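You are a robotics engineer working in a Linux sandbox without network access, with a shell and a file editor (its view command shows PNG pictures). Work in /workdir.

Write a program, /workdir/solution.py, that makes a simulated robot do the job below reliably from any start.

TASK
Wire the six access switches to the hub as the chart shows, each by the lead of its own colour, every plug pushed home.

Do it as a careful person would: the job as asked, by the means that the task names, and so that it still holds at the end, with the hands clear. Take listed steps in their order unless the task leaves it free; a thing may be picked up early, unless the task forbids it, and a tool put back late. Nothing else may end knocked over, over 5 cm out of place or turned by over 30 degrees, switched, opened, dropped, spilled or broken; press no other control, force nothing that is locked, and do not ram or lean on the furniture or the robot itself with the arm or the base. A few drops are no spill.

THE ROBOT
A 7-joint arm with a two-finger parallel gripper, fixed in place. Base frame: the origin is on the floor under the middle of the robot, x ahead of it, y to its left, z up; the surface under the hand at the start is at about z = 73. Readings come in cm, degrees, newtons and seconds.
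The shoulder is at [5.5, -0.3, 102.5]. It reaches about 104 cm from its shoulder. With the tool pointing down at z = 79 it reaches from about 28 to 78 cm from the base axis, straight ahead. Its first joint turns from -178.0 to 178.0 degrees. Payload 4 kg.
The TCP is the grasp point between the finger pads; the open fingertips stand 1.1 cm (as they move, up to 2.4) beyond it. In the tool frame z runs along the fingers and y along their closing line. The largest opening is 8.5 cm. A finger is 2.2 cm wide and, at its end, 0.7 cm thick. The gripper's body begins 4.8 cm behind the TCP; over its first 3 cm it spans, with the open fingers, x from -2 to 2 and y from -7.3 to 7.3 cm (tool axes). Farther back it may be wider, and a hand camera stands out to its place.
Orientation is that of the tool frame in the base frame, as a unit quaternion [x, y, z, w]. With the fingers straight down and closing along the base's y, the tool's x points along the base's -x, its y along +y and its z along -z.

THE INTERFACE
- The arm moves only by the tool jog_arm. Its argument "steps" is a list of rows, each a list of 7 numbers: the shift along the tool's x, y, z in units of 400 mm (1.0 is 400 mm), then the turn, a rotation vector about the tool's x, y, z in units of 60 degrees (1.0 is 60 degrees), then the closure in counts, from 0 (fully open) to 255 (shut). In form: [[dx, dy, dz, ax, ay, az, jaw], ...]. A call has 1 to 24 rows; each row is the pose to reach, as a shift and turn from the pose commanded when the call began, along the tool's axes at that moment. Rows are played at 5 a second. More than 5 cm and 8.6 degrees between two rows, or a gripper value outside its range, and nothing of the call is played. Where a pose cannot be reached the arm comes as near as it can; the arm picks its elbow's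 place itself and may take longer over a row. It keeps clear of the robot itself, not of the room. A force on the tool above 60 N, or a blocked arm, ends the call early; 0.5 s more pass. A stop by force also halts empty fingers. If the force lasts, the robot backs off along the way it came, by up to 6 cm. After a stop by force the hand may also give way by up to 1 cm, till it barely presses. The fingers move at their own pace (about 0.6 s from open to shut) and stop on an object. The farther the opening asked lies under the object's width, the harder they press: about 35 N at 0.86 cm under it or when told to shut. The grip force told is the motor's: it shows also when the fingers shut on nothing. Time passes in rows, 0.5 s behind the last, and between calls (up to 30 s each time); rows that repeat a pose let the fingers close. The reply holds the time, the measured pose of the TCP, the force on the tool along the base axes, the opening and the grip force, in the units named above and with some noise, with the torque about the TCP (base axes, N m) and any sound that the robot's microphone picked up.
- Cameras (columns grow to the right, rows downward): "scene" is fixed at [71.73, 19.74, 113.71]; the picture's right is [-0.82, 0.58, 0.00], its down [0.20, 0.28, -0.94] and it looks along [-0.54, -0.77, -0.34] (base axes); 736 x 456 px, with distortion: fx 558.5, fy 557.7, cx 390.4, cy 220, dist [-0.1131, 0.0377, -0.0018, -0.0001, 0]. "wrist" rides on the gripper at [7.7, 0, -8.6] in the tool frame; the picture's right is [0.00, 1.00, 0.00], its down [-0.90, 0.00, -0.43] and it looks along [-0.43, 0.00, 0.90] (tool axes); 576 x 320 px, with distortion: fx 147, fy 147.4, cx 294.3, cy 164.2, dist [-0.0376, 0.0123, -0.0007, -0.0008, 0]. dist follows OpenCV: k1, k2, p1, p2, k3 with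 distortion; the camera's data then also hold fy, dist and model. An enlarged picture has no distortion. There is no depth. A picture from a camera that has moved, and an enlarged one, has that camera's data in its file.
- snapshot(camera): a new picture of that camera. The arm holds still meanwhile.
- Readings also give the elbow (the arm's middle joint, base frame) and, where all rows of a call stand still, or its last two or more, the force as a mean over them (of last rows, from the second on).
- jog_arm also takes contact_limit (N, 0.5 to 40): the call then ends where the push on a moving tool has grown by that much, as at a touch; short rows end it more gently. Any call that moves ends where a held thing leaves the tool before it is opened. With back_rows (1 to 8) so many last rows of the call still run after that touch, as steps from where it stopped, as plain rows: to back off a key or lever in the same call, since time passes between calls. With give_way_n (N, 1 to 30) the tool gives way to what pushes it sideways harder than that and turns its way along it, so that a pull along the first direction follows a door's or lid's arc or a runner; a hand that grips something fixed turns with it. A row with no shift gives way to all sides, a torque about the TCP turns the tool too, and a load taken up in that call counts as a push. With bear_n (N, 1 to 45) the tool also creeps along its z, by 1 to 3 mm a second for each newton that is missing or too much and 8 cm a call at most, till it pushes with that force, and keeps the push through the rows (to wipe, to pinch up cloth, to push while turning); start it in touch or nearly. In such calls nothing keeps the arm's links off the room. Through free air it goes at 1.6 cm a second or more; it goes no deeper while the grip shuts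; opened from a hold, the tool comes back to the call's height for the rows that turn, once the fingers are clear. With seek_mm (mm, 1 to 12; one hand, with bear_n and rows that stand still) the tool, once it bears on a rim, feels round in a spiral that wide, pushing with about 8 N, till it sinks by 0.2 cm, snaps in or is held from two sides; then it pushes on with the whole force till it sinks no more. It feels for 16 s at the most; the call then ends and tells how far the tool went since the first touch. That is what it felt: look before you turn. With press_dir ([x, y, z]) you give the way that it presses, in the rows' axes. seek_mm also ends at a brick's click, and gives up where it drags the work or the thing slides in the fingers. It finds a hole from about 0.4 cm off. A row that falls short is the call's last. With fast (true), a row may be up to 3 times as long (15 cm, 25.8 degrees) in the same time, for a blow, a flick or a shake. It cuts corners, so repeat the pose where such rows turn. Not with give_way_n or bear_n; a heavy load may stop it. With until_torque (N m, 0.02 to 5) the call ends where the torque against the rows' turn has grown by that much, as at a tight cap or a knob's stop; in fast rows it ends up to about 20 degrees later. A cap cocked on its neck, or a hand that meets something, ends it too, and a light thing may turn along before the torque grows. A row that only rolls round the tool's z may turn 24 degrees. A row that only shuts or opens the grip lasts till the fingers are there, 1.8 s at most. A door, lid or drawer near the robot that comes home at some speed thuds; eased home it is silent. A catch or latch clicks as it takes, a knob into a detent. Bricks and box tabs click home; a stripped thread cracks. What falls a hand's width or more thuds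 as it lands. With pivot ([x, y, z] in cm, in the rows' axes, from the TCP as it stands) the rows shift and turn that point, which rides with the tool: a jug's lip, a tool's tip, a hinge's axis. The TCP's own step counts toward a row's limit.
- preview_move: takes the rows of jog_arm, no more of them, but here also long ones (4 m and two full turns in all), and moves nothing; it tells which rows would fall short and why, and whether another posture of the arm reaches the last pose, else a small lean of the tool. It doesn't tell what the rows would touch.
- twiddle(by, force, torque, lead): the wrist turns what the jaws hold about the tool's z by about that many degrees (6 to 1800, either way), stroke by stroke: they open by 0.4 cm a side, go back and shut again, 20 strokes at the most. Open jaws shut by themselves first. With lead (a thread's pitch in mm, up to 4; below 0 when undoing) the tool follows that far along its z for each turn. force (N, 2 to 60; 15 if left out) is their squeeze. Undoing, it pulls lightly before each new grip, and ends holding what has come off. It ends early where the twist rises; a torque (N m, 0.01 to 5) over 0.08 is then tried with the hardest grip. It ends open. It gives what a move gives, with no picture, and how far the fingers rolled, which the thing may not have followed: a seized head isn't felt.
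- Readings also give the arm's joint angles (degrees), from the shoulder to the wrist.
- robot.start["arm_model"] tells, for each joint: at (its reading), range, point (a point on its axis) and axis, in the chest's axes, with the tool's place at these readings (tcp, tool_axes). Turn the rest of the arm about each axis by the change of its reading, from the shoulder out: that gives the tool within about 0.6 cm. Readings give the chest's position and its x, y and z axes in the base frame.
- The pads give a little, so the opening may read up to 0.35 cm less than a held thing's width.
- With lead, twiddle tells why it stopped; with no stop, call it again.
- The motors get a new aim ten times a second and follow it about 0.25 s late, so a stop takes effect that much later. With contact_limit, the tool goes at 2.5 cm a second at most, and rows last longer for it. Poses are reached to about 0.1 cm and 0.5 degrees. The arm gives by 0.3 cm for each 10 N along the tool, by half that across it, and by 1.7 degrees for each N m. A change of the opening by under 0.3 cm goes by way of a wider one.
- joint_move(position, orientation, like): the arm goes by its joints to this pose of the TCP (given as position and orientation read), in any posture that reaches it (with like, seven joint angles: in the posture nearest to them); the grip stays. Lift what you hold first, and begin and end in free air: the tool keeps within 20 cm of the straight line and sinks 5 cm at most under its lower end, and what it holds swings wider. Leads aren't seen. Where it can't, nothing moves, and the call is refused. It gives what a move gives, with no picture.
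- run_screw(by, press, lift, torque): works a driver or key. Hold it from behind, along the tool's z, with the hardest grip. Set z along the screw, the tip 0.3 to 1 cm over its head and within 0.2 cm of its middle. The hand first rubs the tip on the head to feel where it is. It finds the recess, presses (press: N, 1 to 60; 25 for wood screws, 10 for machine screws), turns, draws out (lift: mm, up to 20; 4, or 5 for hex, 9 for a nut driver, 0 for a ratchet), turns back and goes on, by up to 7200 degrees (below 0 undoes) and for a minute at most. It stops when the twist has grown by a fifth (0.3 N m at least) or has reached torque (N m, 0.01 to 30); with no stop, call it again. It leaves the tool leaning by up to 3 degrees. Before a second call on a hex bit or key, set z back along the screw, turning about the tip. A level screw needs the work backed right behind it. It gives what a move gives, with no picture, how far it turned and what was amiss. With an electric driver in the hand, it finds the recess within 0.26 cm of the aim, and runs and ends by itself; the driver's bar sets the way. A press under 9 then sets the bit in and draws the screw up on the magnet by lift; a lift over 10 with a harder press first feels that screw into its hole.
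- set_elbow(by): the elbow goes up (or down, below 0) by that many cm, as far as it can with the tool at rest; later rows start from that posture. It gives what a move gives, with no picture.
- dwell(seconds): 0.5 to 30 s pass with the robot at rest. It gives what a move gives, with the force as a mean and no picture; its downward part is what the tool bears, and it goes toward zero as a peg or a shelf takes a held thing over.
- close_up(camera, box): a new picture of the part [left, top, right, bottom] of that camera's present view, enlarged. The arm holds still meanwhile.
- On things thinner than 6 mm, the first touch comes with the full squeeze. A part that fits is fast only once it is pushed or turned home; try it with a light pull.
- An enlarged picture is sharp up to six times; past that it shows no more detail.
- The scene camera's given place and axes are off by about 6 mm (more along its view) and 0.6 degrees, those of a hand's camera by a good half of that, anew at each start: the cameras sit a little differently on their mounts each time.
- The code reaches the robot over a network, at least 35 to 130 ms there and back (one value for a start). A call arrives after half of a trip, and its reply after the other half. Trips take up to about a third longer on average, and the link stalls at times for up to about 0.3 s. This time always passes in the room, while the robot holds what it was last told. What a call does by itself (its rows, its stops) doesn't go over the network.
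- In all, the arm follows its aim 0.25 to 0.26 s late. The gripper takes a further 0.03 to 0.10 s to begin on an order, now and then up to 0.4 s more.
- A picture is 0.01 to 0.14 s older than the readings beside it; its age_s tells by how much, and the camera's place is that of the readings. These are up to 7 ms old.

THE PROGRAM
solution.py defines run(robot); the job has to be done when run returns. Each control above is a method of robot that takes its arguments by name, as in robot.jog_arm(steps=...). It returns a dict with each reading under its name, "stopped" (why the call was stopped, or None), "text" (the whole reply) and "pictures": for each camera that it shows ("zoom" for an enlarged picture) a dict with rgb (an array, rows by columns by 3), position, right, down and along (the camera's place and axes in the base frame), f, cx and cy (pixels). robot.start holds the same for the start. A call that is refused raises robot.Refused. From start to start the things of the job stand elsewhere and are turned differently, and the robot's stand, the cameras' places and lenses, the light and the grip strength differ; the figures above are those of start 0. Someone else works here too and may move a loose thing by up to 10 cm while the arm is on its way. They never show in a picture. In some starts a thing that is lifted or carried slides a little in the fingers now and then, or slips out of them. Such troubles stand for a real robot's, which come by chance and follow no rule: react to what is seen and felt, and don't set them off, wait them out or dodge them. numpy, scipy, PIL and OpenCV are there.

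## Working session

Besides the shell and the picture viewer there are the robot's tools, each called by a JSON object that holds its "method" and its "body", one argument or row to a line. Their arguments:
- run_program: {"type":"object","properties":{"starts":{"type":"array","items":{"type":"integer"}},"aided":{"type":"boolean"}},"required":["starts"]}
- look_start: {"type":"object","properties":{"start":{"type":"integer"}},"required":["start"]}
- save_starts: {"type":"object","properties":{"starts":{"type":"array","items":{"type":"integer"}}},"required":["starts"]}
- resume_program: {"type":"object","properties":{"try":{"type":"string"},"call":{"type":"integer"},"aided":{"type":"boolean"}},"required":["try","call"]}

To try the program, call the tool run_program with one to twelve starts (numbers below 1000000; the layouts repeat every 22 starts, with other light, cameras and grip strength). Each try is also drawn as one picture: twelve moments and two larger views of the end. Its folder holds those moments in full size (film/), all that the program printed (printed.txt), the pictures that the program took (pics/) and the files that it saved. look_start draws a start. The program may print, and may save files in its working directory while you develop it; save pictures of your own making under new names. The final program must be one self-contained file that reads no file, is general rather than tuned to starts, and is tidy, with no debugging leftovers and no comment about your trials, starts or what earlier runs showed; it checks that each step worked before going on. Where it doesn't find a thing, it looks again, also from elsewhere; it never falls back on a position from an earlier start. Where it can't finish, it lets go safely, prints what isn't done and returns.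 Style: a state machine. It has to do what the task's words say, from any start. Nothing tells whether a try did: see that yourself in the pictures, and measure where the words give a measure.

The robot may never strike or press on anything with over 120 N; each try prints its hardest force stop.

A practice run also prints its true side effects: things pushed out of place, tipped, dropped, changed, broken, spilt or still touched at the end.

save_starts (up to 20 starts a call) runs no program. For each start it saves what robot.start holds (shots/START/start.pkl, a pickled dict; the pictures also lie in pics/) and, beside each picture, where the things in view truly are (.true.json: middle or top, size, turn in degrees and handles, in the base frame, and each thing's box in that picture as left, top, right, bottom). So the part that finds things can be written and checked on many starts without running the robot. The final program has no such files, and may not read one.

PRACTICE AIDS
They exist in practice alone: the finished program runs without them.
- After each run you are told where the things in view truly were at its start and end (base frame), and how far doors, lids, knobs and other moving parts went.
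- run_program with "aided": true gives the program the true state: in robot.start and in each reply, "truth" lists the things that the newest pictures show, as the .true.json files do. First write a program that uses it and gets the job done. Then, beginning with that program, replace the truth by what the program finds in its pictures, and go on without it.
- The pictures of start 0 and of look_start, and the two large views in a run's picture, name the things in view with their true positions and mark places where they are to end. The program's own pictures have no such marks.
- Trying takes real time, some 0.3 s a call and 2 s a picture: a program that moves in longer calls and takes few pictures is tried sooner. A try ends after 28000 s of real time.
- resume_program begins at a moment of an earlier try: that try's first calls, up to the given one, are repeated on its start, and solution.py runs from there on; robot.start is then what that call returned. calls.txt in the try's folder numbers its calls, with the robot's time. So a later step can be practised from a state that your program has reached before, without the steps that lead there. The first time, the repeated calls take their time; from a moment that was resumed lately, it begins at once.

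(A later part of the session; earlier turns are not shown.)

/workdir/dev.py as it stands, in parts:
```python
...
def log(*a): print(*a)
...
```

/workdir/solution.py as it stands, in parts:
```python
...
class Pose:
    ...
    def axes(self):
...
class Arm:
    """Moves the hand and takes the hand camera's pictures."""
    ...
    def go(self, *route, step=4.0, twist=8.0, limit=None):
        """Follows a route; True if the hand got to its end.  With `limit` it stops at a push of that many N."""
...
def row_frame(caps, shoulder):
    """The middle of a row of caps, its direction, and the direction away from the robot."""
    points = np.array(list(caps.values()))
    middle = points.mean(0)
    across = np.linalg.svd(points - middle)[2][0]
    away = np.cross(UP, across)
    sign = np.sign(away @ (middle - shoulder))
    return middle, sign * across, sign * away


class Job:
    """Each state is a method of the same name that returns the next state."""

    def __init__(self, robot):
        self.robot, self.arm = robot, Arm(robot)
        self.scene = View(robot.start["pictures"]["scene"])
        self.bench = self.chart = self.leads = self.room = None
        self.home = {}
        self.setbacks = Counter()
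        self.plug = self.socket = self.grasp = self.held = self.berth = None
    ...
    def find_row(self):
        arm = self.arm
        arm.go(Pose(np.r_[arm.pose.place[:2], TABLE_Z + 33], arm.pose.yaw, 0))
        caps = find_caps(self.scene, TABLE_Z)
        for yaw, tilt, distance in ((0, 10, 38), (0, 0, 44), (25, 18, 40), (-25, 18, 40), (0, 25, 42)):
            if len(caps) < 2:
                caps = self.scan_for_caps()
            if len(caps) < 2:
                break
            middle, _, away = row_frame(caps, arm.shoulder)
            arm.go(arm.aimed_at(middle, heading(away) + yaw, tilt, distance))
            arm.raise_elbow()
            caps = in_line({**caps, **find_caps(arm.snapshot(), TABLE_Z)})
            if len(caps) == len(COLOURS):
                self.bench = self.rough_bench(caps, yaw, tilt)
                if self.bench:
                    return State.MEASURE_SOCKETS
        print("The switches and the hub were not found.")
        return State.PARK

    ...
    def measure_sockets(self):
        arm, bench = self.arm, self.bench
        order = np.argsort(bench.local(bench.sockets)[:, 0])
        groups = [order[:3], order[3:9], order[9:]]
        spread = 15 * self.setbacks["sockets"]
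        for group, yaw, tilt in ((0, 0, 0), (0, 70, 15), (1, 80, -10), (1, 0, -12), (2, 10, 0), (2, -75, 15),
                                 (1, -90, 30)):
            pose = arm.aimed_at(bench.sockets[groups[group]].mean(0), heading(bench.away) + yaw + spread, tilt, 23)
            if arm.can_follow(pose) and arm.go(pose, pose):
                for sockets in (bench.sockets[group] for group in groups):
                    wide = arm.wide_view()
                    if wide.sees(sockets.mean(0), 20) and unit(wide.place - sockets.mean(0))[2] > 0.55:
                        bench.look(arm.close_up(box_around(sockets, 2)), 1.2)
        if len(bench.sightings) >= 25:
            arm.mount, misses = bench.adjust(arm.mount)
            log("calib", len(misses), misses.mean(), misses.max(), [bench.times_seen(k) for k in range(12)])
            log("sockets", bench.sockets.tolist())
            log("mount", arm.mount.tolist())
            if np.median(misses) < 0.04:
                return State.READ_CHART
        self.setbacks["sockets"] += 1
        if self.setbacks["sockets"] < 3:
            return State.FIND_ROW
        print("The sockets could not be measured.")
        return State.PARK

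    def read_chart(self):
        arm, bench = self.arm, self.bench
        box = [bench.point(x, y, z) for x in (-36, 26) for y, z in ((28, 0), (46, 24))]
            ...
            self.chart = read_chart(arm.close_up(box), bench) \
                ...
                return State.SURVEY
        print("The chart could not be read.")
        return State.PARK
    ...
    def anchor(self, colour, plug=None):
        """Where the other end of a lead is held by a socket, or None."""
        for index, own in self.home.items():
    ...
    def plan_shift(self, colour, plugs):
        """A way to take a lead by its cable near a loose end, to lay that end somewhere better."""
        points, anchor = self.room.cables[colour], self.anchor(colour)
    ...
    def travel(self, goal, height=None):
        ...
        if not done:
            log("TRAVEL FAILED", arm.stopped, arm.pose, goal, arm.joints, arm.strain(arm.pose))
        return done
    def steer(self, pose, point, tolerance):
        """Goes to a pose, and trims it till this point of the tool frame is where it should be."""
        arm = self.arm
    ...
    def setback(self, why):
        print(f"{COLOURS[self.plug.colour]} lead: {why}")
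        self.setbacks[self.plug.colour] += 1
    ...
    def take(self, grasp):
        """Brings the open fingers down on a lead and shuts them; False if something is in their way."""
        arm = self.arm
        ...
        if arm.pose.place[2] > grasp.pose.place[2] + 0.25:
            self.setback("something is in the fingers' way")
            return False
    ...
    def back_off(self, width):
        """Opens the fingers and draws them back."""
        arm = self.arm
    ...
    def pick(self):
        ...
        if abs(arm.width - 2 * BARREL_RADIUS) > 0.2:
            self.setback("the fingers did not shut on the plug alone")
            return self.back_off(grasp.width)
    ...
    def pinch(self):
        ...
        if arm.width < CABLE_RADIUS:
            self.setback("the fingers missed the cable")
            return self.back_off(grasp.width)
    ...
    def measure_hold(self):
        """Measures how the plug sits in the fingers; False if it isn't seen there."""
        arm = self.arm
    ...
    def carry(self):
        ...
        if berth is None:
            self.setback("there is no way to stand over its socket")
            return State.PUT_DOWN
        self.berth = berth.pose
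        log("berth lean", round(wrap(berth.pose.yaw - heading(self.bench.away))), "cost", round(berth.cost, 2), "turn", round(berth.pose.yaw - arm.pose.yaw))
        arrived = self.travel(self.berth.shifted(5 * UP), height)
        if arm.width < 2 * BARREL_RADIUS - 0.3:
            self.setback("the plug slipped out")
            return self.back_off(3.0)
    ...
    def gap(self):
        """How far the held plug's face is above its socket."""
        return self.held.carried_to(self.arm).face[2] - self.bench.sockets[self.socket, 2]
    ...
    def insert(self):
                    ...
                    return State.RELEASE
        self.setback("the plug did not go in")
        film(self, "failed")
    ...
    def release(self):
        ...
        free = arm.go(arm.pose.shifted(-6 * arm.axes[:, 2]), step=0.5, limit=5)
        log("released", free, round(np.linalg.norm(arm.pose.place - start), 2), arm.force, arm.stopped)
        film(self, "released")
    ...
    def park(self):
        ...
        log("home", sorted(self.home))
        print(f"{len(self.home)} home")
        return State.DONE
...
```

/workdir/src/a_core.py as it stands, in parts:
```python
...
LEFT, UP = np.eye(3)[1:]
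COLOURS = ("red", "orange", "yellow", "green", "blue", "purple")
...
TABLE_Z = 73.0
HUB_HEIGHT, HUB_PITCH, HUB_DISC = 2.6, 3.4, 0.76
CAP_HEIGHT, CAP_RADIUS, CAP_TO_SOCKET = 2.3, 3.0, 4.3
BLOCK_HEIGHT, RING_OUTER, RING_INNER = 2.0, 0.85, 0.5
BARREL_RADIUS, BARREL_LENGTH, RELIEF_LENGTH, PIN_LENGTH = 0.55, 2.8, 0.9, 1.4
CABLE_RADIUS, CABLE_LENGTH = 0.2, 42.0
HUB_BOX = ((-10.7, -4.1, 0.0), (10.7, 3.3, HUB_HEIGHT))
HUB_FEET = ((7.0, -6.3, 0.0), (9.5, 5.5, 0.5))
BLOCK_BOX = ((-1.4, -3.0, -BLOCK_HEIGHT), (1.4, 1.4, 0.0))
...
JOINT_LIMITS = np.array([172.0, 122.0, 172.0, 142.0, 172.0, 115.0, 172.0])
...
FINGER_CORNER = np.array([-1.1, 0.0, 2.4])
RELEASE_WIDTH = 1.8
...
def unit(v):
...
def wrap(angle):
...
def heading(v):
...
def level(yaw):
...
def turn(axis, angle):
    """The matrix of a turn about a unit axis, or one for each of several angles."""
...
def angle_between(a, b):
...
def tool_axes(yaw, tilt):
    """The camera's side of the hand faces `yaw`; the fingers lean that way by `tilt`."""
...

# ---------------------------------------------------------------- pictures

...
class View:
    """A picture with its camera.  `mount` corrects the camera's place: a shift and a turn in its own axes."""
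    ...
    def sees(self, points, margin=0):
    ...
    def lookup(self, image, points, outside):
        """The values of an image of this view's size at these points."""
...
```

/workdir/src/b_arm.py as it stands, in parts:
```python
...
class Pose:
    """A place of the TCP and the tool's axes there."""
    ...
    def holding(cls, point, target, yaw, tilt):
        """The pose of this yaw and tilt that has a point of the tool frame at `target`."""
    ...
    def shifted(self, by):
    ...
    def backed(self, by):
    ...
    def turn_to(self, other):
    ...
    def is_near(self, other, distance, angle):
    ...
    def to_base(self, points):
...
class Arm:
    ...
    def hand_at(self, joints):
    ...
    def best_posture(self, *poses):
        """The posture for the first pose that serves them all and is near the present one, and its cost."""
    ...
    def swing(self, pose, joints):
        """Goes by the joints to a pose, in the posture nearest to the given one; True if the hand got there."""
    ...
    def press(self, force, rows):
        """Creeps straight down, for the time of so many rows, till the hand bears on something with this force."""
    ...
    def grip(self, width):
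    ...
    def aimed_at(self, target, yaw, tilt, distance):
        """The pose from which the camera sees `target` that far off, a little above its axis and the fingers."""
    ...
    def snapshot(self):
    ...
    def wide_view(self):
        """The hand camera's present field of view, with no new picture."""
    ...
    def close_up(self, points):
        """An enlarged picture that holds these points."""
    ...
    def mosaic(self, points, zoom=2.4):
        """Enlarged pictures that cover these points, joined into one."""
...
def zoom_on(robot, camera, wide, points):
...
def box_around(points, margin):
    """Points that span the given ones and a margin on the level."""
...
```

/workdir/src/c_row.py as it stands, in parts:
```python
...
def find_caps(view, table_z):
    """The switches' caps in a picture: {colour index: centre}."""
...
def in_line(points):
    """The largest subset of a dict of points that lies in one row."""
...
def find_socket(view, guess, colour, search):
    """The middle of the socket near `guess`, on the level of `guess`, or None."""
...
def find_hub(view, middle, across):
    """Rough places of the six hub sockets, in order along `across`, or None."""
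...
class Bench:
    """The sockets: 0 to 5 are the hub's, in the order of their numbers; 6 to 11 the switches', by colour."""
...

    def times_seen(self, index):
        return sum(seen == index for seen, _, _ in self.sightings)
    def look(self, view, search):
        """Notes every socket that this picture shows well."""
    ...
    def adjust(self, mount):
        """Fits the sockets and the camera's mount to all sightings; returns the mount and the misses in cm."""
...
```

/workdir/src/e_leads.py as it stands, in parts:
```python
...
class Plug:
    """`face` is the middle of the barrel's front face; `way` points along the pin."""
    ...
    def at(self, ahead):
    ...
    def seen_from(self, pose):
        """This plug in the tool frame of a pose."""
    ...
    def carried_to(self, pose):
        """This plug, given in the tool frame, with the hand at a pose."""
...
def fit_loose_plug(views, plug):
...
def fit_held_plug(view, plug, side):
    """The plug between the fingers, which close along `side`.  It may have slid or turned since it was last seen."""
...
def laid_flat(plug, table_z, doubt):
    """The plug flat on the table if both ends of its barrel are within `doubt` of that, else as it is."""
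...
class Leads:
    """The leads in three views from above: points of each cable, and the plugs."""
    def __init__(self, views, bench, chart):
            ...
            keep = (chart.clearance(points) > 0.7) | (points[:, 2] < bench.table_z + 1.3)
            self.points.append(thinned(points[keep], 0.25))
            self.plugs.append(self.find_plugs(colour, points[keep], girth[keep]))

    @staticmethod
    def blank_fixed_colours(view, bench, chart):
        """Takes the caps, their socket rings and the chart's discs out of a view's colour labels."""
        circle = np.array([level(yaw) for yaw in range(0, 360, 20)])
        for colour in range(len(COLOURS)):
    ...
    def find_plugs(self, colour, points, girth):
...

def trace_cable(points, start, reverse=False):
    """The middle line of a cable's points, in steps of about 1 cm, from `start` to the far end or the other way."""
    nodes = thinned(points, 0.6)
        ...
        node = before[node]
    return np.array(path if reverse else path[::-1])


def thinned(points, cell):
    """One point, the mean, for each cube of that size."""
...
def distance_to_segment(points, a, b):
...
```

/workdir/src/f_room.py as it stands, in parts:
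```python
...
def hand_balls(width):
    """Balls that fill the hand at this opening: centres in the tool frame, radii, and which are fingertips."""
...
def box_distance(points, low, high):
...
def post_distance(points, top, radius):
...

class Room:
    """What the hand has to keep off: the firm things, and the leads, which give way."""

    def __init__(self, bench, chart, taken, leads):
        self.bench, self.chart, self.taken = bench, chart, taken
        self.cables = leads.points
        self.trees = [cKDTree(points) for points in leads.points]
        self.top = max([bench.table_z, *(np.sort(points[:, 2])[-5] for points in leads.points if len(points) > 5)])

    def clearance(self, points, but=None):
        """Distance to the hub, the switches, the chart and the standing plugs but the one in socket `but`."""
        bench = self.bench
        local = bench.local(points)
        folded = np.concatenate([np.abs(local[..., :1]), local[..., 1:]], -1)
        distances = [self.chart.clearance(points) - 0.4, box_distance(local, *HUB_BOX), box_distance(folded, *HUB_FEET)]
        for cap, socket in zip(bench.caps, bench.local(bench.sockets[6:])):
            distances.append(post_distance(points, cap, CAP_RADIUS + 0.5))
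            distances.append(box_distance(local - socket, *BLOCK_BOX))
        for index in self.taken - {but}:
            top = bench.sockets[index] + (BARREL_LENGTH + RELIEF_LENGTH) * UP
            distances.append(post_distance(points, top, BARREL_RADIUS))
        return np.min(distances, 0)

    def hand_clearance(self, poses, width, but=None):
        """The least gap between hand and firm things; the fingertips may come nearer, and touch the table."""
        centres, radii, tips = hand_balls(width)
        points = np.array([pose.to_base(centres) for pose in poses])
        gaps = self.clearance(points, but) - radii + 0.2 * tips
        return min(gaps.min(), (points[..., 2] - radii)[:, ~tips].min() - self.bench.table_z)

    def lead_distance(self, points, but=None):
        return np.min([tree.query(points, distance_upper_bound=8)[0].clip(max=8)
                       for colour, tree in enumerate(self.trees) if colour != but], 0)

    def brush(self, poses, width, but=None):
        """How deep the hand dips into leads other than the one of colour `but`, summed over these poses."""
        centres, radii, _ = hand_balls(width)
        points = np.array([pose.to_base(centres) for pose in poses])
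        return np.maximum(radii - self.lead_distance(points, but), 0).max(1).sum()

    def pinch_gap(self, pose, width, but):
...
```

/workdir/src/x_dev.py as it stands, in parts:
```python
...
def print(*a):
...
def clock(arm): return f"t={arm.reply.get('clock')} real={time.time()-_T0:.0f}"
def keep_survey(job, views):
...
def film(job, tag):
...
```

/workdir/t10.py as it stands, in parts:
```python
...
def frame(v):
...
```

View /workdir/v/a.png

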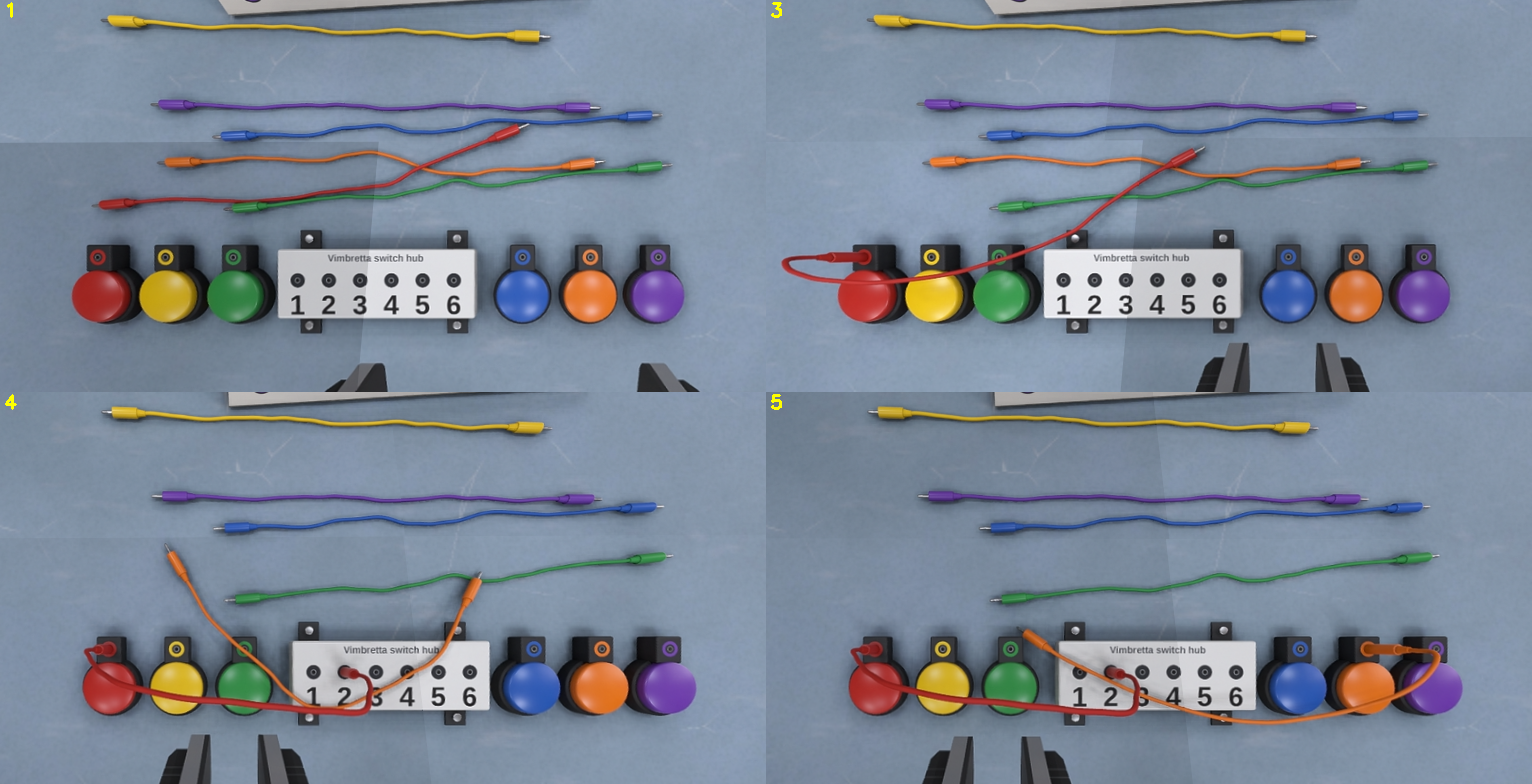

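```bash
cd /workdir && python3 - <<'E'
e=open('src/e_leads.py').read()
e=e.replace('''            self.points.append(thinned(points[keep], 0.25))
            self.plugs.append(self.find_plugs(colour, points[keep], girth[keep]))
''','''            self.points.append(thinned(points[keep], 0.25))
            self.plugs.append(self.find_plugs(colour, points[keep], girth[keep]))
        hidden = [hidden_stretches(points) for points in self.points]
        self.covered_by = [{other for other, points in enumerate(self.points) if other != colour and len(stretch)
                            and cKDTree(points).query(stretch)[0].min() < 0.45} for colour, stretch in enumerate(hidden)]
        self.points = [np.vstack(both) for both in zip(self.points, hidden)]
''')
e=e.replace('''def thinned(points, cell):''','''def hidden_stretches(points):
    """Points that join a cable's points where something hides it."""
    line = trace_cable(points, points[0]) if len(points) else points
    line = trace_cable(points, line[-1]) if len(line) else line
    if len(line) < 2:
        return np.empty((0, 3))
    line = np.vstack([np.linspace(a, b, int(np.linalg.norm(b - a) / 0.15) + 2) for a, b in zip(line, line[1:])])
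    return line[cKDTree(points).query(line)[0] > 0.3]


def cables_near(views, place, table_z):
    """For each colour the points round a place that have it in all these views."""
    span = np.arange(-4.5, 4.5, 0.15)
    grid = np.stack(np.meshgrid(place[0] + span, place[1] + span, np.arange(table_z + 0.1, place[2] + 1.2, 0.15)), -1)
    labels = np.array([view.lookup(view.labels, grid, -1) for view in views])
    return [grid[(labels == colour).all(0)] for colour in range(len(COLOURS))]


def thinned(points, cell):''')
open('src/e_leads.py','w').write(e)

f=open('src/f_room.py').read()
head=f[:f.index('class Room:')]
body='''class Room:
    """What the hand has to keep off: the firm things, and the leads, which give way."""

    def __init__(self, bench, chart, taken, cables):
        self.bench, self.chart, self.taken, self.cables = bench, chart, taken, cables
        self.trees = [cKDTree(points) for points in cables]
        self.top = max([bench.table_z, *(np.sort(points[:, 2])[-5] for points in cables if len(points) > 5)])

    def with_cables(self, cables):
        return Room(self.bench, self.chart, self.taken, [np.vstack(both) for both in zip(self.cables, cables)])

    def clearance(self, points, but=None):
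        """Distance to the hub, the switches, the chart and the standing plugs but the one in socket `but`."""
        bench = self.bench
        local = bench.local(points)
        folded = np.concatenate([np.abs(local[..., :1]), local[..., 1:]], -1)
        distances = [self.chart.clearance(points) - 0.4, box_distance(local, *HUB_BOX), box_distance(folded, *HUB_FEET)]
        for cap, socket in zip(bench.caps, bench.local(bench.sockets[6:])):
            distances.append(post_distance(points, cap, CAP_RADIUS + 0.5))
            distances.append(box_distance(local - socket, *BLOCK_BOX))
        for index in self.taken - {but}:
            top = bench.sockets[index] + (BARREL_LENGTH + RELIEF_LENGTH) * UP
            distances.append(post_distance(points, top, BARREL_RADIUS))
        return np.min(distances, 0)

    def hand_clearance(self, poses, width, but=None):
        """The least gap between hand and firm things; the fingertips may come nearer, and touch the table."""
        centres, radii, tips = hand_balls(width)
        points = np.array([pose.to_base(centres) for pose in poses])
        gaps = self.clearance(points, but) - radii + 0.2 * tips
        return min(gaps.min(), (points[..., 2] - radii)[:, ~tips].min() - self.bench.table_z)

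    def lead_distance(self, points, but=None):
        return np.min([tree.query(points, distance_upper_bound=8)[0].clip(max=8)
                       for colour, tree in enumerate(self.trees) if colour != but], 0)

    def brush(self, poses, width, but=None):
        """How deep the hand dips into leads other than the one of colour `but`, summed over these poses."""
        centres, radii, _ = hand_balls(width)
        points = np.array([pose.to_base(centres) for pose in poses])
        return np.maximum(radii - self.lead_distance(points, but), 0).max(1).sum()

    def pinch_gap(self, pose, width, but):
        """The gap between other leads and the space that the fingertips sweep as they shut."""
        span = np.linspace(-width / 2 - 0.7, width / 2 + 0.7, 13)
        points = [(x, y, z) for x in np.linspace(-1.05, 1.05, 6) for y in span for z in (2.35, 1.9, 1.4, 0.9)]
        return self.lead_distance(pose.to_base(points), but).min()

    def snare_gap(self, pose, width, but):
        """The gap between other leads and the way down of the fingers' mouth: what crosses that gets caught."""
        mouth = pose.to_base([(0, y, FINGER_CORNER[2]) for y in np.linspace(-width / 2, width / 2, 5)])
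        return self.lead_distance(mouth + np.arange(2, 24, 0.5)[:, None, None] * UP, but).min()


# ---------------------------------------------------------------- planning

def plan_route(arm, chart, goal, posture, height):
    """Poses with their postures that lead up to `height`, across and down to a goal, keeping off the chart."""
    centres, radii, _ = hand_balls(arm.width)

    def misses(joints, even, place):
        pose = arm.hand_at(joints)
        points = pose.to_base(centres)
        crowding = [height - 3 - (points[:, 2] - radii).min(),
                    2.5 - (chart.clearance(points) - radii).min() if chart else 0,
                    (angle_between(pose.axes[:, 2], -UP) - 60) / 10, *(np.abs(joints) - JOINT_LIMITS) / 2]
        return np.r_[pose.place - place, (joints - even) / 8, 3 * np.maximum(crowding, 0)]

    count = int(max(np.linalg.norm(goal.place - arm.pose.place) / 16, np.abs(posture - arm.joints).max() / 35)) + 1
    route = []
    for even, place in zip(np.linspace(arm.joints, posture, count + 1), np.linspace(arm.pose.place, goal.place, count + 1)):
        joints = least_squares(misses, even, args=(even, np.r_[place[:2], max(place[2], height)]), ftol=1e-3).x
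        route.append((arm.hand_at(joints), joints))
    return [step for step in route if not step[0].is_near(arm.pose, 2, 6) and not step[0].is_near(goal, 2, 6)] \\
        + [(goal, posture)]


@dataclass
class Grasp:
    """A pose of the hand, its opening, how hard it is to get there, and the plug as it will sit in the tool frame."""
    pose: Pose
    width: float
    cost: float
    held: Plug = None


def tip_corner(tilt):
    """The fingertips' lower corner in the tool frame."""
    return FINGER_CORNER * [np.clip(tilt / 20, -1, 1), 1, 1]


def nominal_hold(colour, angle, behind):
    """A plug in the tool frame at `angle` to the fingers, whose corner is `behind` its face and flush with its side."""
    way = turn(LEFT, angle) @ UP
    return Plug(colour, FINGER_CORNER + behind * way + BARREL_RADIUS * np.cross(LEFT, way), way)


def reach_cost(arm, room, pose, width, colour):
    """What it takes to bring the open fingers down to a pose on a lead; inf if they can't get there."""
    descent = [pose.shifted(height * UP) for height in (0, 1.5, 4, 8)]
    gap = room.pinch_gap(pose, width, colour)
    if gap < 0.18:
        return np.inf
    strain, firm = arm.strain(descent[0], descent[-1]), room.hand_clearance(descent, width)
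    snare = room.snare_gap(pose, width, colour)
    if strain >= 1 or firm < 0.3 or snare < 0.5:
        return np.inf
    return 2 * strain ** 2 + max(0.8 - firm, 0) + 8 * max(0.5 - gap, 0) + 2 * max(1.2 - snare, 0) \\
        + 0.3 * room.brush(descent, width, colour)


def plan_grasp(arm, room, plug):
    """The best way to take a loose plug so that it can be plugged in, or None.

    The fingers may come `skew` to it, as they turn it into line when they shut.
    """
    def choice_cost(choice):
        skew, angle, behind, play = choice
        return abs(skew) / 20 + abs(angle - 40) / 15 + abs(behind - 2.1) + 0.6 * (1.4 - play)

    best = None
    for choice in sorted(product((0, 12, -12, 24, -24, 36, -36), (40, 46, 33), (2.1, 1.8, 2.35), (1.4, 0.9, 0.55)),
                         key=choice_cost):
        if best and choice_cost(choice) > best.cost - 0.1:
            break
        skew, angle, behind, play = choice
        tilt = 90 + plug.pitch - angle
        width = (2 * BARREL_RADIUS + 2.2 * abs(np.sin(np.radians(skew)))) / np.cos(np.radians(skew)) + play
        held = nominal_hold(plug.colour, angle, behind)
        pose = Pose.holding(held.at(-behind), plug.at(-behind), heading(plug.way) + skew, tilt)
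        pose = pose.shifted(max(room.bench.table_z - pose.to_base(tip_corner(tilt))[2], 0) * UP)
        cost = choice_cost(choice) + reach_cost(arm, room, pose, width, plug.colour)
        if cost < (best.cost if best else np.inf):
            best = Grasp(pose, width, cost, held)
    return best


def plan_pinch(arm, room, colour, line, tried):
    """The best way to take a lead by its cable near the start of `line`, or None; `tried` are places to shun."""
    lengths = np.r_[0, np.cumsum(np.linalg.norm(np.diff(line, axis=0), axis=1))]
    best = None
    for index in range(1, len(line) - 1):
        point, way = line[index], unit(line[index - 1] - line[index + 1])
        if abs(way[2]) > 0.75 or room.clearance(point) < 0.3:
            continue
        base = lengths[index] / 5 + 3 * sum(np.linalg.norm(point - place) < 2 for place in tried)
        for skew, tilt, width, flip in product((0, 25, -25, 45, -45), (25, 45, 0, -25), (2.2, 1.3), (0, 180)):
            cost = base + abs(skew) / 30 + abs(tilt - 25) / 60 + 0.5 * (2.2 - width) + flip / 360
            if best and cost > best.cost - 0.1:
                continue
            width += abs(skew) / 30
            corner = np.r_[point[:2], max(point[2] - 0.9, room.bench.table_z)]
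            pose = Pose.holding(tip_corner(tilt), corner, heading(way) + skew + flip, tilt)
            cost += reach_cost(arm, room, pose, width, colour)
            if cost < (best.cost if best else np.inf):
                ahead = min(lengths[index], 6) + RELIEF_LENGTH + BARREL_LENGTH
                along = level(heading(way) + skew)
                best = Grasp(pose, width, cost, Plug(colour, corner + 0.4 * UP + ahead * along, along).seen_from(pose))
    return best


def plan_laying(arm, room, held, anchor):
    """Where to lay a held plug so that it is easy to take again, or None; `anchor` is its lead's other end."""
    bench, now = room.bench, held.carried_to(arm.pose)
    tilt = float(np.clip(wrap(90 * np.sign(held.way[0]) - np.degrees(np.arctan2(held.way[0], held.way[2]))), -30, 50))
    options = []
    for across, away, lean in product(range(-39, 40, 3), range(8, 27, 2), (0, 30, -30, 60, 120, 150, -150, 180)):
        way = level(heading(bench.across) + lean)
        plug = Plug(held.colour, bench.point(across, away, BARREL_RADIUS) + way * BARREL_LENGTH / 2, way)
        cost = np.linalg.norm(plug.middle - now.middle) / 20 + abs(away - 14) / 12 + abs(way @ bench.away)
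        cost += 1 - way[:2] @ now.way[:2]
        if anchor is not None:
            span = plug.tail - anchor
            cost += 2 * (1 - unit(span) @ way) + abs(np.linalg.norm(span) - 28) / 8
            if np.linalg.norm(span) > CABLE_LENGTH - 8:
                continue
        room_around = room.lead_distance(plug.at(np.arange(-6.0, 2.0)), held.colour).min()
        options.append((cost + 2 * max(2.5 - room_around, 0), plug))
    for _, plug in sorted(options, key=lambda option: option[0])[:80]:
        pose = Pose.holding(held.middle, plug.middle, heading(plug.way) + (180 if held.way[0] < 0 else 0), tilt)
        lowest = pose.to_base([tip_corner(tilt), held.face, held.at(-BARREL_LENGTH)])[:, 2] \\
            - [0, BARREL_RADIUS, BARREL_RADIUS]
        pose = pose.shifted((bench.table_z - lowest.min()) * UP)
        if reach_cost(arm, room, pose, 3.0, held.colour) < 2:
            grasp = plan_grasp(arm, room, plug)
            if grasp and grasp.cost < 2:
                return pose
    return None


def plugging_pose(socket, held, yaw):
    """The hand that has the plug `held` (in the tool frame) home in the socket."""
    return Pose.holding(held.face, socket, yaw, -np.degrees(np.arctan2(held.way[0], held.way[2])))


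def stand_off(bench, berth):
    """Where the hand waits before it brings a plug to its socket, pushing other leads aside."""
    return berth.shifted(3 * bench.away + (PIN_LENGTH + 2.5) * UP)


def plan_plugging(arm, room, index, held):
    """The best pose of the hand for a plug that is home in a socket, or None."""
    best, least = None, np.inf
    for lean in range(-180, 180, 15):
        pose = plugging_pose(room.bench.sockets[index], held, heading(room.bench.away) + lean)
        sweep = [stand_off(room.bench, pose), pose, pose.shifted(2 * UP), pose.backed(2), pose.backed(5)]
        firm = room.hand_clearance(sweep, RELEASE_WIDTH, but=index)
        if firm > 0.3 and arm.strain(*sweep) < 1:
            cost = arm.best_posture(*sweep)[1] + (lean / 80) ** 2 + max(1.0 - firm, 0) \\
                + 0.25 * room.brush(sweep, RELEASE_WIDTH, held.colour)
            if cost < least:
                best, least = pose, cost
    return best
'''
open('src/f_room.py','w').write(head+body)
E
cat > src/g_job.py <<'E'
# ---------------------------------------------------------------- the job

class State(Enum):
    FIND_ROW = auto()
    MEASURE_SOCKETS = auto()
    READ_CHART = auto()
    SURVEY = auto()
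    CHOOSE = auto()
    PICK = auto()
    PINCH = auto()
    CARRY = auto()
    INSERT = auto()
    RELEASE = auto()
    PUT_DOWN = auto()
    INSPECT = auto()
    PARK = auto()
    DONE = auto()


# Where the pin is tried, along and across the hand's lean; the camera tells the first less well.
DABS = ((0, 0), (0.17, 0), (-0.17, 0), (0, 0.16), (0, -0.16), (0.34, 0), (-0.34, 0), (0.2, 0.16), (-0.2, -0.16),
        (0.2, -0.16), (-0.2, 0.16))


def row_frame(caps, shoulder):
    """The middle of a row of caps, its direction, and the direction away from the robot."""
    points = np.array(list(caps.values()))
    middle = points.mean(0)
    across = np.linalg.svd(points - middle)[2][0]
    away = np.cross(UP, across)
    sign = np.sign(away @ (middle - shoulder))
    return middle, sign * across, sign * away


class Job:
    """Each state is a method of the same name that returns the next state."""

    def __init__(self, robot):
        self.robot, self.arm = robot, Arm(robot)
        self.scene = View(robot.start["pictures"]["scene"])
        self.bench = self.chart = self.leads = self.room = None
        self.plug = self.socket = self.grasp = self.held = self.berth = None
        self.home = {}
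        self.setbacks = Counter()
        self.tried = []

    def run(self, state=State.FIND_ROW):
        while state is not State.DONE:
            log("STATE", state.name, clock(self.arm))
            state = getattr(self, state.name.lower())()

    def again(self, what, times):
        """Counts a repetition; True while there have been no more than so many."""
        self.setbacks[what] += 1
        return self.setbacks[what] <= times

    def travel(self, goal, *then, height=None):
        """Goes up, across above the leads and down to a pose, in a posture that also suits the poses after it."""
        arm = self.arm
        if height is None:
            height = max(TABLE_Z + 15, self.room.top + 5 if self.room else 0)
        behind = [(arm.pose, arm.joints)]
        for pose, joints in plan_route(arm, self.chart, goal, arm.best_posture(goal, *then)[0], height):
            if not (arm.swing(pose, joints) or arm.go(pose, limit=6)) or np.linalg.norm(arm.force) > 8:
                log("TRAVEL FAILED", len(behind), arm.reply["stopped"], arm.pose.place, pose.place, goal.place, arm.joints, joints, arm.force)
                for step in reversed(behind):
                    arm.swing(*step)
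                return False
            behind.append((pose, joints))
        return True

    # ------------------------------------------------------------ getting to know the bench

    def find_row(self):
        arm = self.arm
        caps = find_caps(self.scene, TABLE_Z)
        for yaw, tilt, distance in ((0, 10, 38), (0, 0, 44), (25, 18, 40), (-25, 18, 40), (0, 25, 42)):
            if len(caps) < 2:
                caps = self.scan_for_caps()
            if len(caps) < 2:
                break
            middle, _, away = row_frame(caps, arm.shoulder)
            self.travel(arm.aimed_at(middle, heading(away) + yaw, tilt, distance), height=TABLE_Z + 28)
            caps = in_line({**caps, **find_caps(arm.snapshot(), TABLE_Z)})
            if len(caps) == len(COLOURS):
                self.bench = self.rough_bench(caps, yaw, tilt)
                if self.bench:
                    return State.MEASURE_SOCKETS
        print("The switches and the hub were not found.")
        return State.PARK

    def scan_for_caps(self):
        arm, caps = self.arm, {}
        for bearing in heading(arm.pose.place - arm.shoulder) + np.array([0, -35, 35, 70]):
            place = np.r_[(arm.shoulder + 38 * level(bearing))[:2], TABLE_Z + 36]
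            self.travel(Pose(place, tool_axes(bearing, 10)), height=place[2])
            caps = max(caps, in_line({**caps, **find_caps(arm.snapshot(), TABLE_Z)}), key=len)
        return caps

    def rough_bench(self, caps, yaw, tilt):
        arm = self.arm
        middle, across, away = row_frame(caps, arm.shoulder)
        self.travel(arm.aimed_at(middle, heading(away) + yaw, tilt, 33))
        view = arm.close_up(box_around([middle - 12 * across, middle + 12 * across], 5))
        hub = find_hub(view, middle + (HUB_HEIGHT - CAP_HEIGHT) * UP, across)
        if hub is None:
            return None
        sockets = {}
        for side in (-1, 1):
            group = {colour: cap for colour, cap in caps.items() if side * (cap - middle) @ across > 0}
            view = arm.close_up(box_around(list(group.values()), 7))
            for colour, cap in group.items():
                guess = cap + CAP_TO_SOCKET * away + (BLOCK_HEIGHT - CAP_HEIGHT) * UP
                found = find_socket(view, guess, colour, 2.5)
                sockets[colour] = guess if found is None else found
        return Bench([*hub, *(sockets[colour] for colour in range(len(COLOURS)))])

    def measure_sockets(self):
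        arm, bench = self.arm, self.bench
        groups = bench.groups()
        spread = 15 * self.setbacks["sockets"]
        for group, yaw, tilt in ((0, 0, 0), (0, 70, 15), (1, 80, -10), (1, 0, -12), (2, 10, 0), (2, -75, 15),
                                 (1, -90, 30)):
            pose = arm.aimed_at(bench.sockets[groups[group]].mean(0), heading(bench.away) + yaw + spread, tilt, 23)
            if arm.strain(pose) < 1 and self.travel(pose, height=TABLE_Z + 12):
                before = arm.pose  # dev
                arm.jog([arm.pose])
                log("settle", (arm.pose.place - before.place).round(2), before.turn_to(arm.pose).round(2), (pose.place - before.place).round(2), arm.joints.round())
                for sockets in (bench.sockets[group] for group in groups):
                    wide = arm.wide_view()
                    if wide.sees(sockets.mean(0), 20) and unit(wide.place - sockets.mean(0))[2] > 0.55:
                        bench.look(arm.close_up(box_around(sockets, 2)), 1.2)
        if len(bench.sightings) >= 25:
            arm.mount, misses = bench.adjust(arm.mount)
            log("calib", len(misses), misses.mean(), misses.max(), [bench.times_seen(k) for k in range(12)])
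            log("sockets", bench.sockets.tolist())
            log("mount", arm.mount.tolist())
            if np.median(misses) < 0.04:
                return State.READ_CHART
        if self.again("sockets", 2):
            return State.FIND_ROW
        print("The sockets could not be measured.")
        return State.PARK

    def read_chart(self):
        arm, bench = self.arm, self.bench
        box = [bench.point(x, y, z) for x in (-36, 26) for y, z in ((28, 0), (46, 24))]
        for yaw, tilt, distance in ((0, 50, 42), (20, 45, 38), (-20, 45, 38), (0, 35, 45)):
            self.travel(arm.aimed_at(bench.point(-5, 38, 13), heading(bench.away) + yaw, tilt, distance))
            self.chart = read_chart(arm.close_up(box), bench) \
                or read_chart(View(zoom_on(self.robot, "scene", self.scene, box)), bench)
            if self.chart:
                log("chart", [*map(float, self.chart.foot), heading(self.chart.across)])
                log("wiring", self.chart.wiring)
                return State.SURVEY
        print("The chart could not be read.")
        return State.PARK

    # ------------------------------------------------------------ deciding

    def survey(self):
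        arm, bench = self.arm, self.bench
        stations = [Pose.holding(arm.lens_place, bench.point(across, away, 39), heading(bench.away), tilt)
                    for across, away, tilt in ((-17, 4, 14), (0, 22, -4), (15, 4, 14))]
        if np.linalg.norm(stations[2].place - arm.pose.place) < np.linalg.norm(stations[0].place - arm.pose.place):
            stations.reverse()
        views = []
        for station in stations:
            if not self.travel(station):
                return State.SURVEY if self.again("travel", 4) else State.PARK
            views.append(arm.mosaic([bench.point(x, y) for x in (-46, 46) for y in (-13, 35)]))
        keep_survey(self, views)
        self.leads = Leads(views, bench, self.chart)
        self.room = Room(bench, self.chart, set(self.home), self.leads.points)
        return State.CHOOSE

    def open_sockets(self, colour):
        """The sockets that a lead has yet to go into, its switch's first."""
        return [index for index in (6 + colour, self.chart.wiring[colour]) if index not in self.home]

    def loose_plugs(self, colour):
        standing = [self.bench.sockets[index] for index, own in self.home.items() if own == colour]
        plugs = [plug for plug in self.leads.plugs[colour]
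                 if all(distance_to_segment(plug.middle, socket, socket + 3 * UP) > 1.0 for socket in standing)]
        return [laid_flat(plug, self.bench.table_z, 0.35) for plug in plugs]

    def anchor(self, colour):
        """Where the other end of a lead is held by a socket, or None."""
        return next((self.bench.sockets[index] + (BARREL_LENGTH + RELIEF_LENGTH) * UP
                     for index, own in self.home.items() if own == colour), None)

    def choose(self):
        if len(self.home) == len(self.bench.sockets):
            return State.INSPECT
        if not self.again("rounds", 40):
            return State.PARK
        options = [option for colour in range(len(COLOURS)) for option in self.options_for(colour)]
        if not options:
            return State.SURVEY if self.again("no options", 2) else State.PARK
        _, state, self.plug, self.socket, self.grasp = min(options, key=lambda option: option[0])
        log("chosen", state.name, COLOURS[self.plug.colour], self.bench.local(self.grasp.pose.place).round(1), "to", self.socket, "cost", round(self.grasp.cost, 2))
        return state

    def options_for(self, colour):
        """What can be done next with a lead: rows of cost, state, plug, socket and grasp.

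        A lead that is begun comes first, then the nearest that lies under no other.  The end towards its switch goes
        first, since the other way round the cable curls about the hub's plug.
        """
        bench, room, sockets = self.bench, self.room, self.open_sockets(colour)
        points = room.cables[colour]
        if not sockets or len(points) < 20:
            return []
        rank = 0.15 * np.mean(np.abs(bench.local(points)[:, 1])) + 1.2 * self.setbacks[colour] \
            + 3 * sum(bool(self.open_sockets(other)) for other in self.leads.covered_by[colour]) - 9 * (len(sockets) == 1)
        outward = np.sign(bench.local(bench.sockets[6 + colour])[0]) * bench.across
        plugs = sorted(self.loose_plugs(colour)[:len(sockets)], key=lambda plug: -plug.middle @ outward)
        far_end = [len(sockets) == 2 and (index > 0 or len(plugs) == 1 and (plug.middle - points.mean(0)) @ outward < 0)
                   for index, plug in enumerate(plugs)]
        options = []
        for plug, to_hub in zip(plugs, far_end):
            grasp = plan_grasp(self.arm, room, plug)
            log("  plug", COLOURS[colour], round(rank, 1), bench.local(plug.middle).round(1), round(wrap(heading(plug.way) - heading(bench.across))), round(plug.pitch), round(plug.score, 2), grasp and (round(float(grasp.width), 1), round(float(grasp.cost), 2)))
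            if grasp:
                failures = sum(np.linalg.norm(plug.middle - place) < 1 for place in self.tried)
                options.append((rank + grasp.cost + 2 * failures + 6 * to_hub, State.PICK, plug, sockets[int(to_hub)], grasp))
        if all(option[0] > rank + 3 for option in options):
            pinch = self.plan_shift(colour, plugs[0] if plugs and not far_end[0] else None, outward)
            log("  pinch", COLOURS[colour], pinch and (bench.local(pinch.pose.place).round(1), round(float(pinch.cost), 2)))
            if pinch:
                options.append((rank + pinch.cost + 2.5, State.PINCH, pinch.held, None, pinch))
        return options

    def plan_shift(self, colour, plug, outward):
        """A way to take a lead by its cable near a loose end, to lay that end somewhere better."""
        points, anchor = self.room.cables[colour], self.anchor(colour)
        if plug:
            line = trace_cable(points[distance_to_segment(points, plug.face, plug.tail) > 1.0], plug.tail)
        else:
            line = trace_cable(points, points[(points @ outward).argmin()] if anchor is None else anchor)[::-1]
        return plan_pinch(self.arm, self.room, colour, line[:22], self.tried)

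    # ------------------------------------------------------------ taking a plug

    def setback(self, why):
        print(f"{COLOURS[self.plug.colour]} lead: {why}")
        self.setbacks[self.plug.colour] += 1

    def steer(self, pose, point, tolerance):
        """Goes to a pose, and trims it till this point of the tool frame is where it should be."""
        arm = self.arm
        arm.go(pose, step=1.5)
        for _ in range(10):
            miss = pose.to_base(point) - arm.pose.to_base(point)
            if np.linalg.norm(miss * [1, 1, 0.4]) < tolerance:
                return True
            arm.go(arm.pose.shifted(0.8 * miss) if arm.pose.is_near(pose, 1, 0.8) else pose)
        return np.linalg.norm(miss) < 3 * tolerance

    def look_closely(self, plug, grasp):
        """Two close views of a plug, from either side of it and above the leads; None if the hand can't get there."""
        arm, room = self.arm, self.room
        for height in (8, 11, 14, 18, 22):
            over = grasp.pose.shifted(height * UP - 4 * level(grasp.pose.yaw))
            poses = [over.shifted(aside * level(over.yaw + 90)) for aside in (-7, -3.5, 0, 3.5, 7)]
            poses = [pose for pose in poses if arm.strain(pose, grasp.pose) < 1
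                     and room.hand_clearance([pose], grasp.width) > 0.8]
            if room.brush([*poses, grasp.pose.shifted(height * UP)], grasp.width) < 0.1:
                break
        poses = sorted(poses[:1] + poses[-1:], key=lambda pose: np.linalg.norm(pose.place - arm.pose.place))
        views = []
        for pose in poses or [grasp.pose.shifted(height * UP)]:
            if not (arm.go(pose) if views else self.travel(pose, *poses, grasp.pose)):
                return None
            views.append(arm.close_up(box_around([plug.face, plug.tail], 2.3)))
        log("look", height, len(poses), arm.joints.round())
        return views

    def take(self, grasp):
        """Brings the open fingers down on a lead and shuts them; False if something is in their way."""
        arm = self.arm
        if abs(arm.width - grasp.width) > 0.15:
            arm.grip(grasp.width)
        arm.go(grasp.pose.shifted((arm.pose.place[2] - grasp.pose.place[2]) * UP), grasp.pose.shifted(3 * UP), step=2.5)
        if self.steer(grasp.pose.shifted(1.3 * UP), FINGER_CORNER, 0.1):
            arm.go(arm.pose.shifted((grasp.pose.place[2] - arm.pose.place[2] - 0.03) * UP), step=0.3, limit=3)
        log("down", (arm.pose.place - grasp.pose.place).round(2), "w", arm.width, round(grasp.width, 1), arm.force, bool(arm.reply["stopped"]))
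        if arm.pose.place[2] > grasp.pose.place[2] + 0.25:
            self.setback("something is in the fingers' way")
            return False
        arm.grip(0)
        return True

    def back_off(self, width):
        """Opens the fingers and draws them back."""
        arm = self.arm
        arm.grip(width)
        arm.go(arm.pose.shifted(5 * UP), step=1)
        return State.SURVEY

    def pick(self):
        arm, table_z = self.arm, self.bench.table_z
        self.tried.append(self.plug.middle)
        arm.grip(self.grasp.width)
        views = self.look_closely(self.plug, self.grasp)
        plug = views and fit_loose_plug(views, self.plug)
        if plug: log("refit", (plug.middle - self.plug.middle).round(2), "z", round(plug.middle[2] - table_z, 2), "pitch", round(plug.pitch, 1), "yaw", round(wrap(heading(plug.way) - heading(self.plug.way)), 1), "fit", round(plug.score, 2))  # dev
        if not plug or plug.score < 0.55:
            self.setback("the plug is not where it was seen")
            return State.SURVEY
        grasp = plan_grasp(arm, self.room.with_cables(cables_near(views, plug.middle, table_z)),
                           laid_flat(plug, table_z, 0.2))
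        log("regrasp", grasp and (round(grasp.cost, 2), round(grasp.width, 1)))
        if grasp is None or grasp.cost > self.grasp.cost + 2:
            self.setback("there is no room for the fingers")
            return State.SURVEY
        if not self.take(grasp):
            return self.back_off(grasp.width)
        if abs(arm.width - 2 * BARREL_RADIUS) > 0.15:
            self.setback("the fingers did not shut on the plug alone")
            return self.back_off(grasp.width)
        self.held = grasp.held
        arm.go(arm.pose.shifted(4 * UP), step=1)
        self.measure_hold()
        return State.CARRY

    def pinch(self):
        arm, grasp = self.arm, self.grasp
        self.tried.append(grasp.pose.to_base(FINGER_CORNER * UP))
        arm.grip(grasp.width)
        if not self.travel(grasp.pose.shifted(8 * UP), grasp.pose) or not self.take(grasp):
            return self.back_off(grasp.width)
        log("pinched", arm.width)
        if arm.width < CABLE_RADIUS:
            self.setback("the fingers missed the cable")
            return self.back_off(grasp.width)
        self.held = grasp.held
        arm.go(arm.pose.shifted(4 * UP), step=1)
        return State.PUT_DOWN

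    def measure_hold(self):
        """Measures how the plug sits in the fingers; False if it isn't seen there."""
        arm = self.arm
        guess = self.held.carried_to(arm.pose)
        plug = fit_held_plug(arm.close_up([guess.at(2.3), guess.at(-4.3)]), guess, arm.pose.axes[:, 1])
        change, normal = plug.at(PIN_LENGTH) - guess.at(PIN_LENGTH), np.cross(arm.pose.axes[:, 1], guess.way)  # dev
        log("hold", "tip", np.round([change @ guess.way, change @ normal, change @ arm.pose.axes[:, 1]], 2), "tilt", np.degrees([plug.way @ normal, plug.way @ arm.pose.axes[:, 1]]).round(1), "fit", round(plug.score, 2), "w", arm.width)
        if plug.score > 0.65:
            self.held = plug.seen_from(arm.pose)
        return plug.score > 0.65

    # ------------------------------------------------------------ plugging it in

    def carry(self):
        arm, bench = self.arm, self.bench
        self.berth = plan_plugging(arm, self.room, self.socket, self.held)
        if self.berth is None:
            self.setback("there is no way to stand over its socket")
            return State.PUT_DOWN
        before = arm.joints  # dev
        arrived = self.travel(stand_off(bench, self.berth), self.berth, self.berth.backed(5), height=bench.table_z + 15)
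        log("berth lean", round(wrap(self.berth.yaw - heading(bench.away))), before.round(), arm.joints.round())
        if arm.width < 2 * BARREL_RADIUS - 0.3:
            self.setback("the plug slipped out")
            return self.back_off(3.0)
        if not arrived:
            self.setback("the way to its socket is blocked")
        return State.INSERT if arrived else State.PUT_DOWN

    def gap(self):
        """How far the held plug's face is above its socket."""
        return self.held.carried_to(self.arm.pose).face[2] - self.bench.sockets[self.socket, 2]

    def pin_at(self, offset):
        """The hand that has the plug upright with the tip of its pin that far from the socket's middle."""
        pose = plugging_pose(self.bench.sockets[self.socket] + offset, self.held, self.berth.yaw)
        return pose.shifted(-PIN_LENGTH * pose.axes @ self.held.way)

    def find_hole(self):
        """Brings the pin in from the side and dabs it on the socket, then around it, till it sinks in."""
        arm, yaw = self.arm, self.berth.yaw
        arm.go(self.pin_at(3 * self.bench.away + 0.7 * UP), self.pin_at(0.7 * UP), step=1)
        for ahead, aside in DABS:
            self.steer(self.pin_at(ahead * level(yaw) + aside * level(yaw + 90) + 0.3 * UP), self.held.at(PIN_LENGTH), 0.05)
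            arm.press(6, 8)
            log("dab", ahead, aside, round(self.gap(), 2), ((arm.pose.to_base(self.held.at(PIN_LENGTH)) - self.bench.sockets[self.socket]) @ np.array([level(yaw), level(yaw + 90)]).T).round(2), arm.force)
            if self.gap() < PIN_LENGTH - 0.35:
                return True
            arm.go(arm.pose.shifted(0.6 * UP))
        return False

    def push_home(self):
        arm = self.arm
        arm.heard = ""
        for force in (14, 22):
            arm.press(force, 8)
            log("push", round(self.gap(), 2), ((self.held.carried_to(arm.pose).face - self.bench.sockets[self.socket]) @ np.array([level(self.berth.yaw), level(self.berth.yaw + 90)]).T).round(2), arm.force, arm.heard)
            if "snap" in arm.heard:
                return True
        return False

    def insert(self):
        arm = self.arm
        for attempt in range(3):
            if self.measure_hold():
                berth = plugging_pose(self.bench.sockets[self.socket], self.held, self.berth.yaw)
                if self.room.hand_clearance([berth], arm.width, self.socket) < 0.2 or arm.strain(berth) >= 1:
                    break
                if self.find_hole() and self.push_home():
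                    self.home[self.socket] = self.plug.colour
                    return State.RELEASE
                film(self, f"failed{attempt}")
                arm.go(arm.pose.shifted(2.5 * UP), step=0.5)
            arm.go(stand_off(self.bench, self.berth).shifted((attempt + 1) * UP), step=1)
        self.setback("the plug did not go in")
        return State.PUT_DOWN

    def release(self):
        arm = self.arm
        arm.grip(RELEASE_WIDTH)
        arm.go(arm.pose.backed(6), step=0.5, limit=5)
        log("released", arm.force, arm.reply["stopped"])
        arm.close_up([self.bench.sockets[self.socket] - 1.5 * UP, self.bench.sockets[self.socket] + 5.5 * UP])  # dev
        film(self, "released")
        return State.SURVEY

    def put_down(self):
        arm = self.arm
        pose = plan_laying(arm, self.room, self.held, self.anchor(self.plug.colour))
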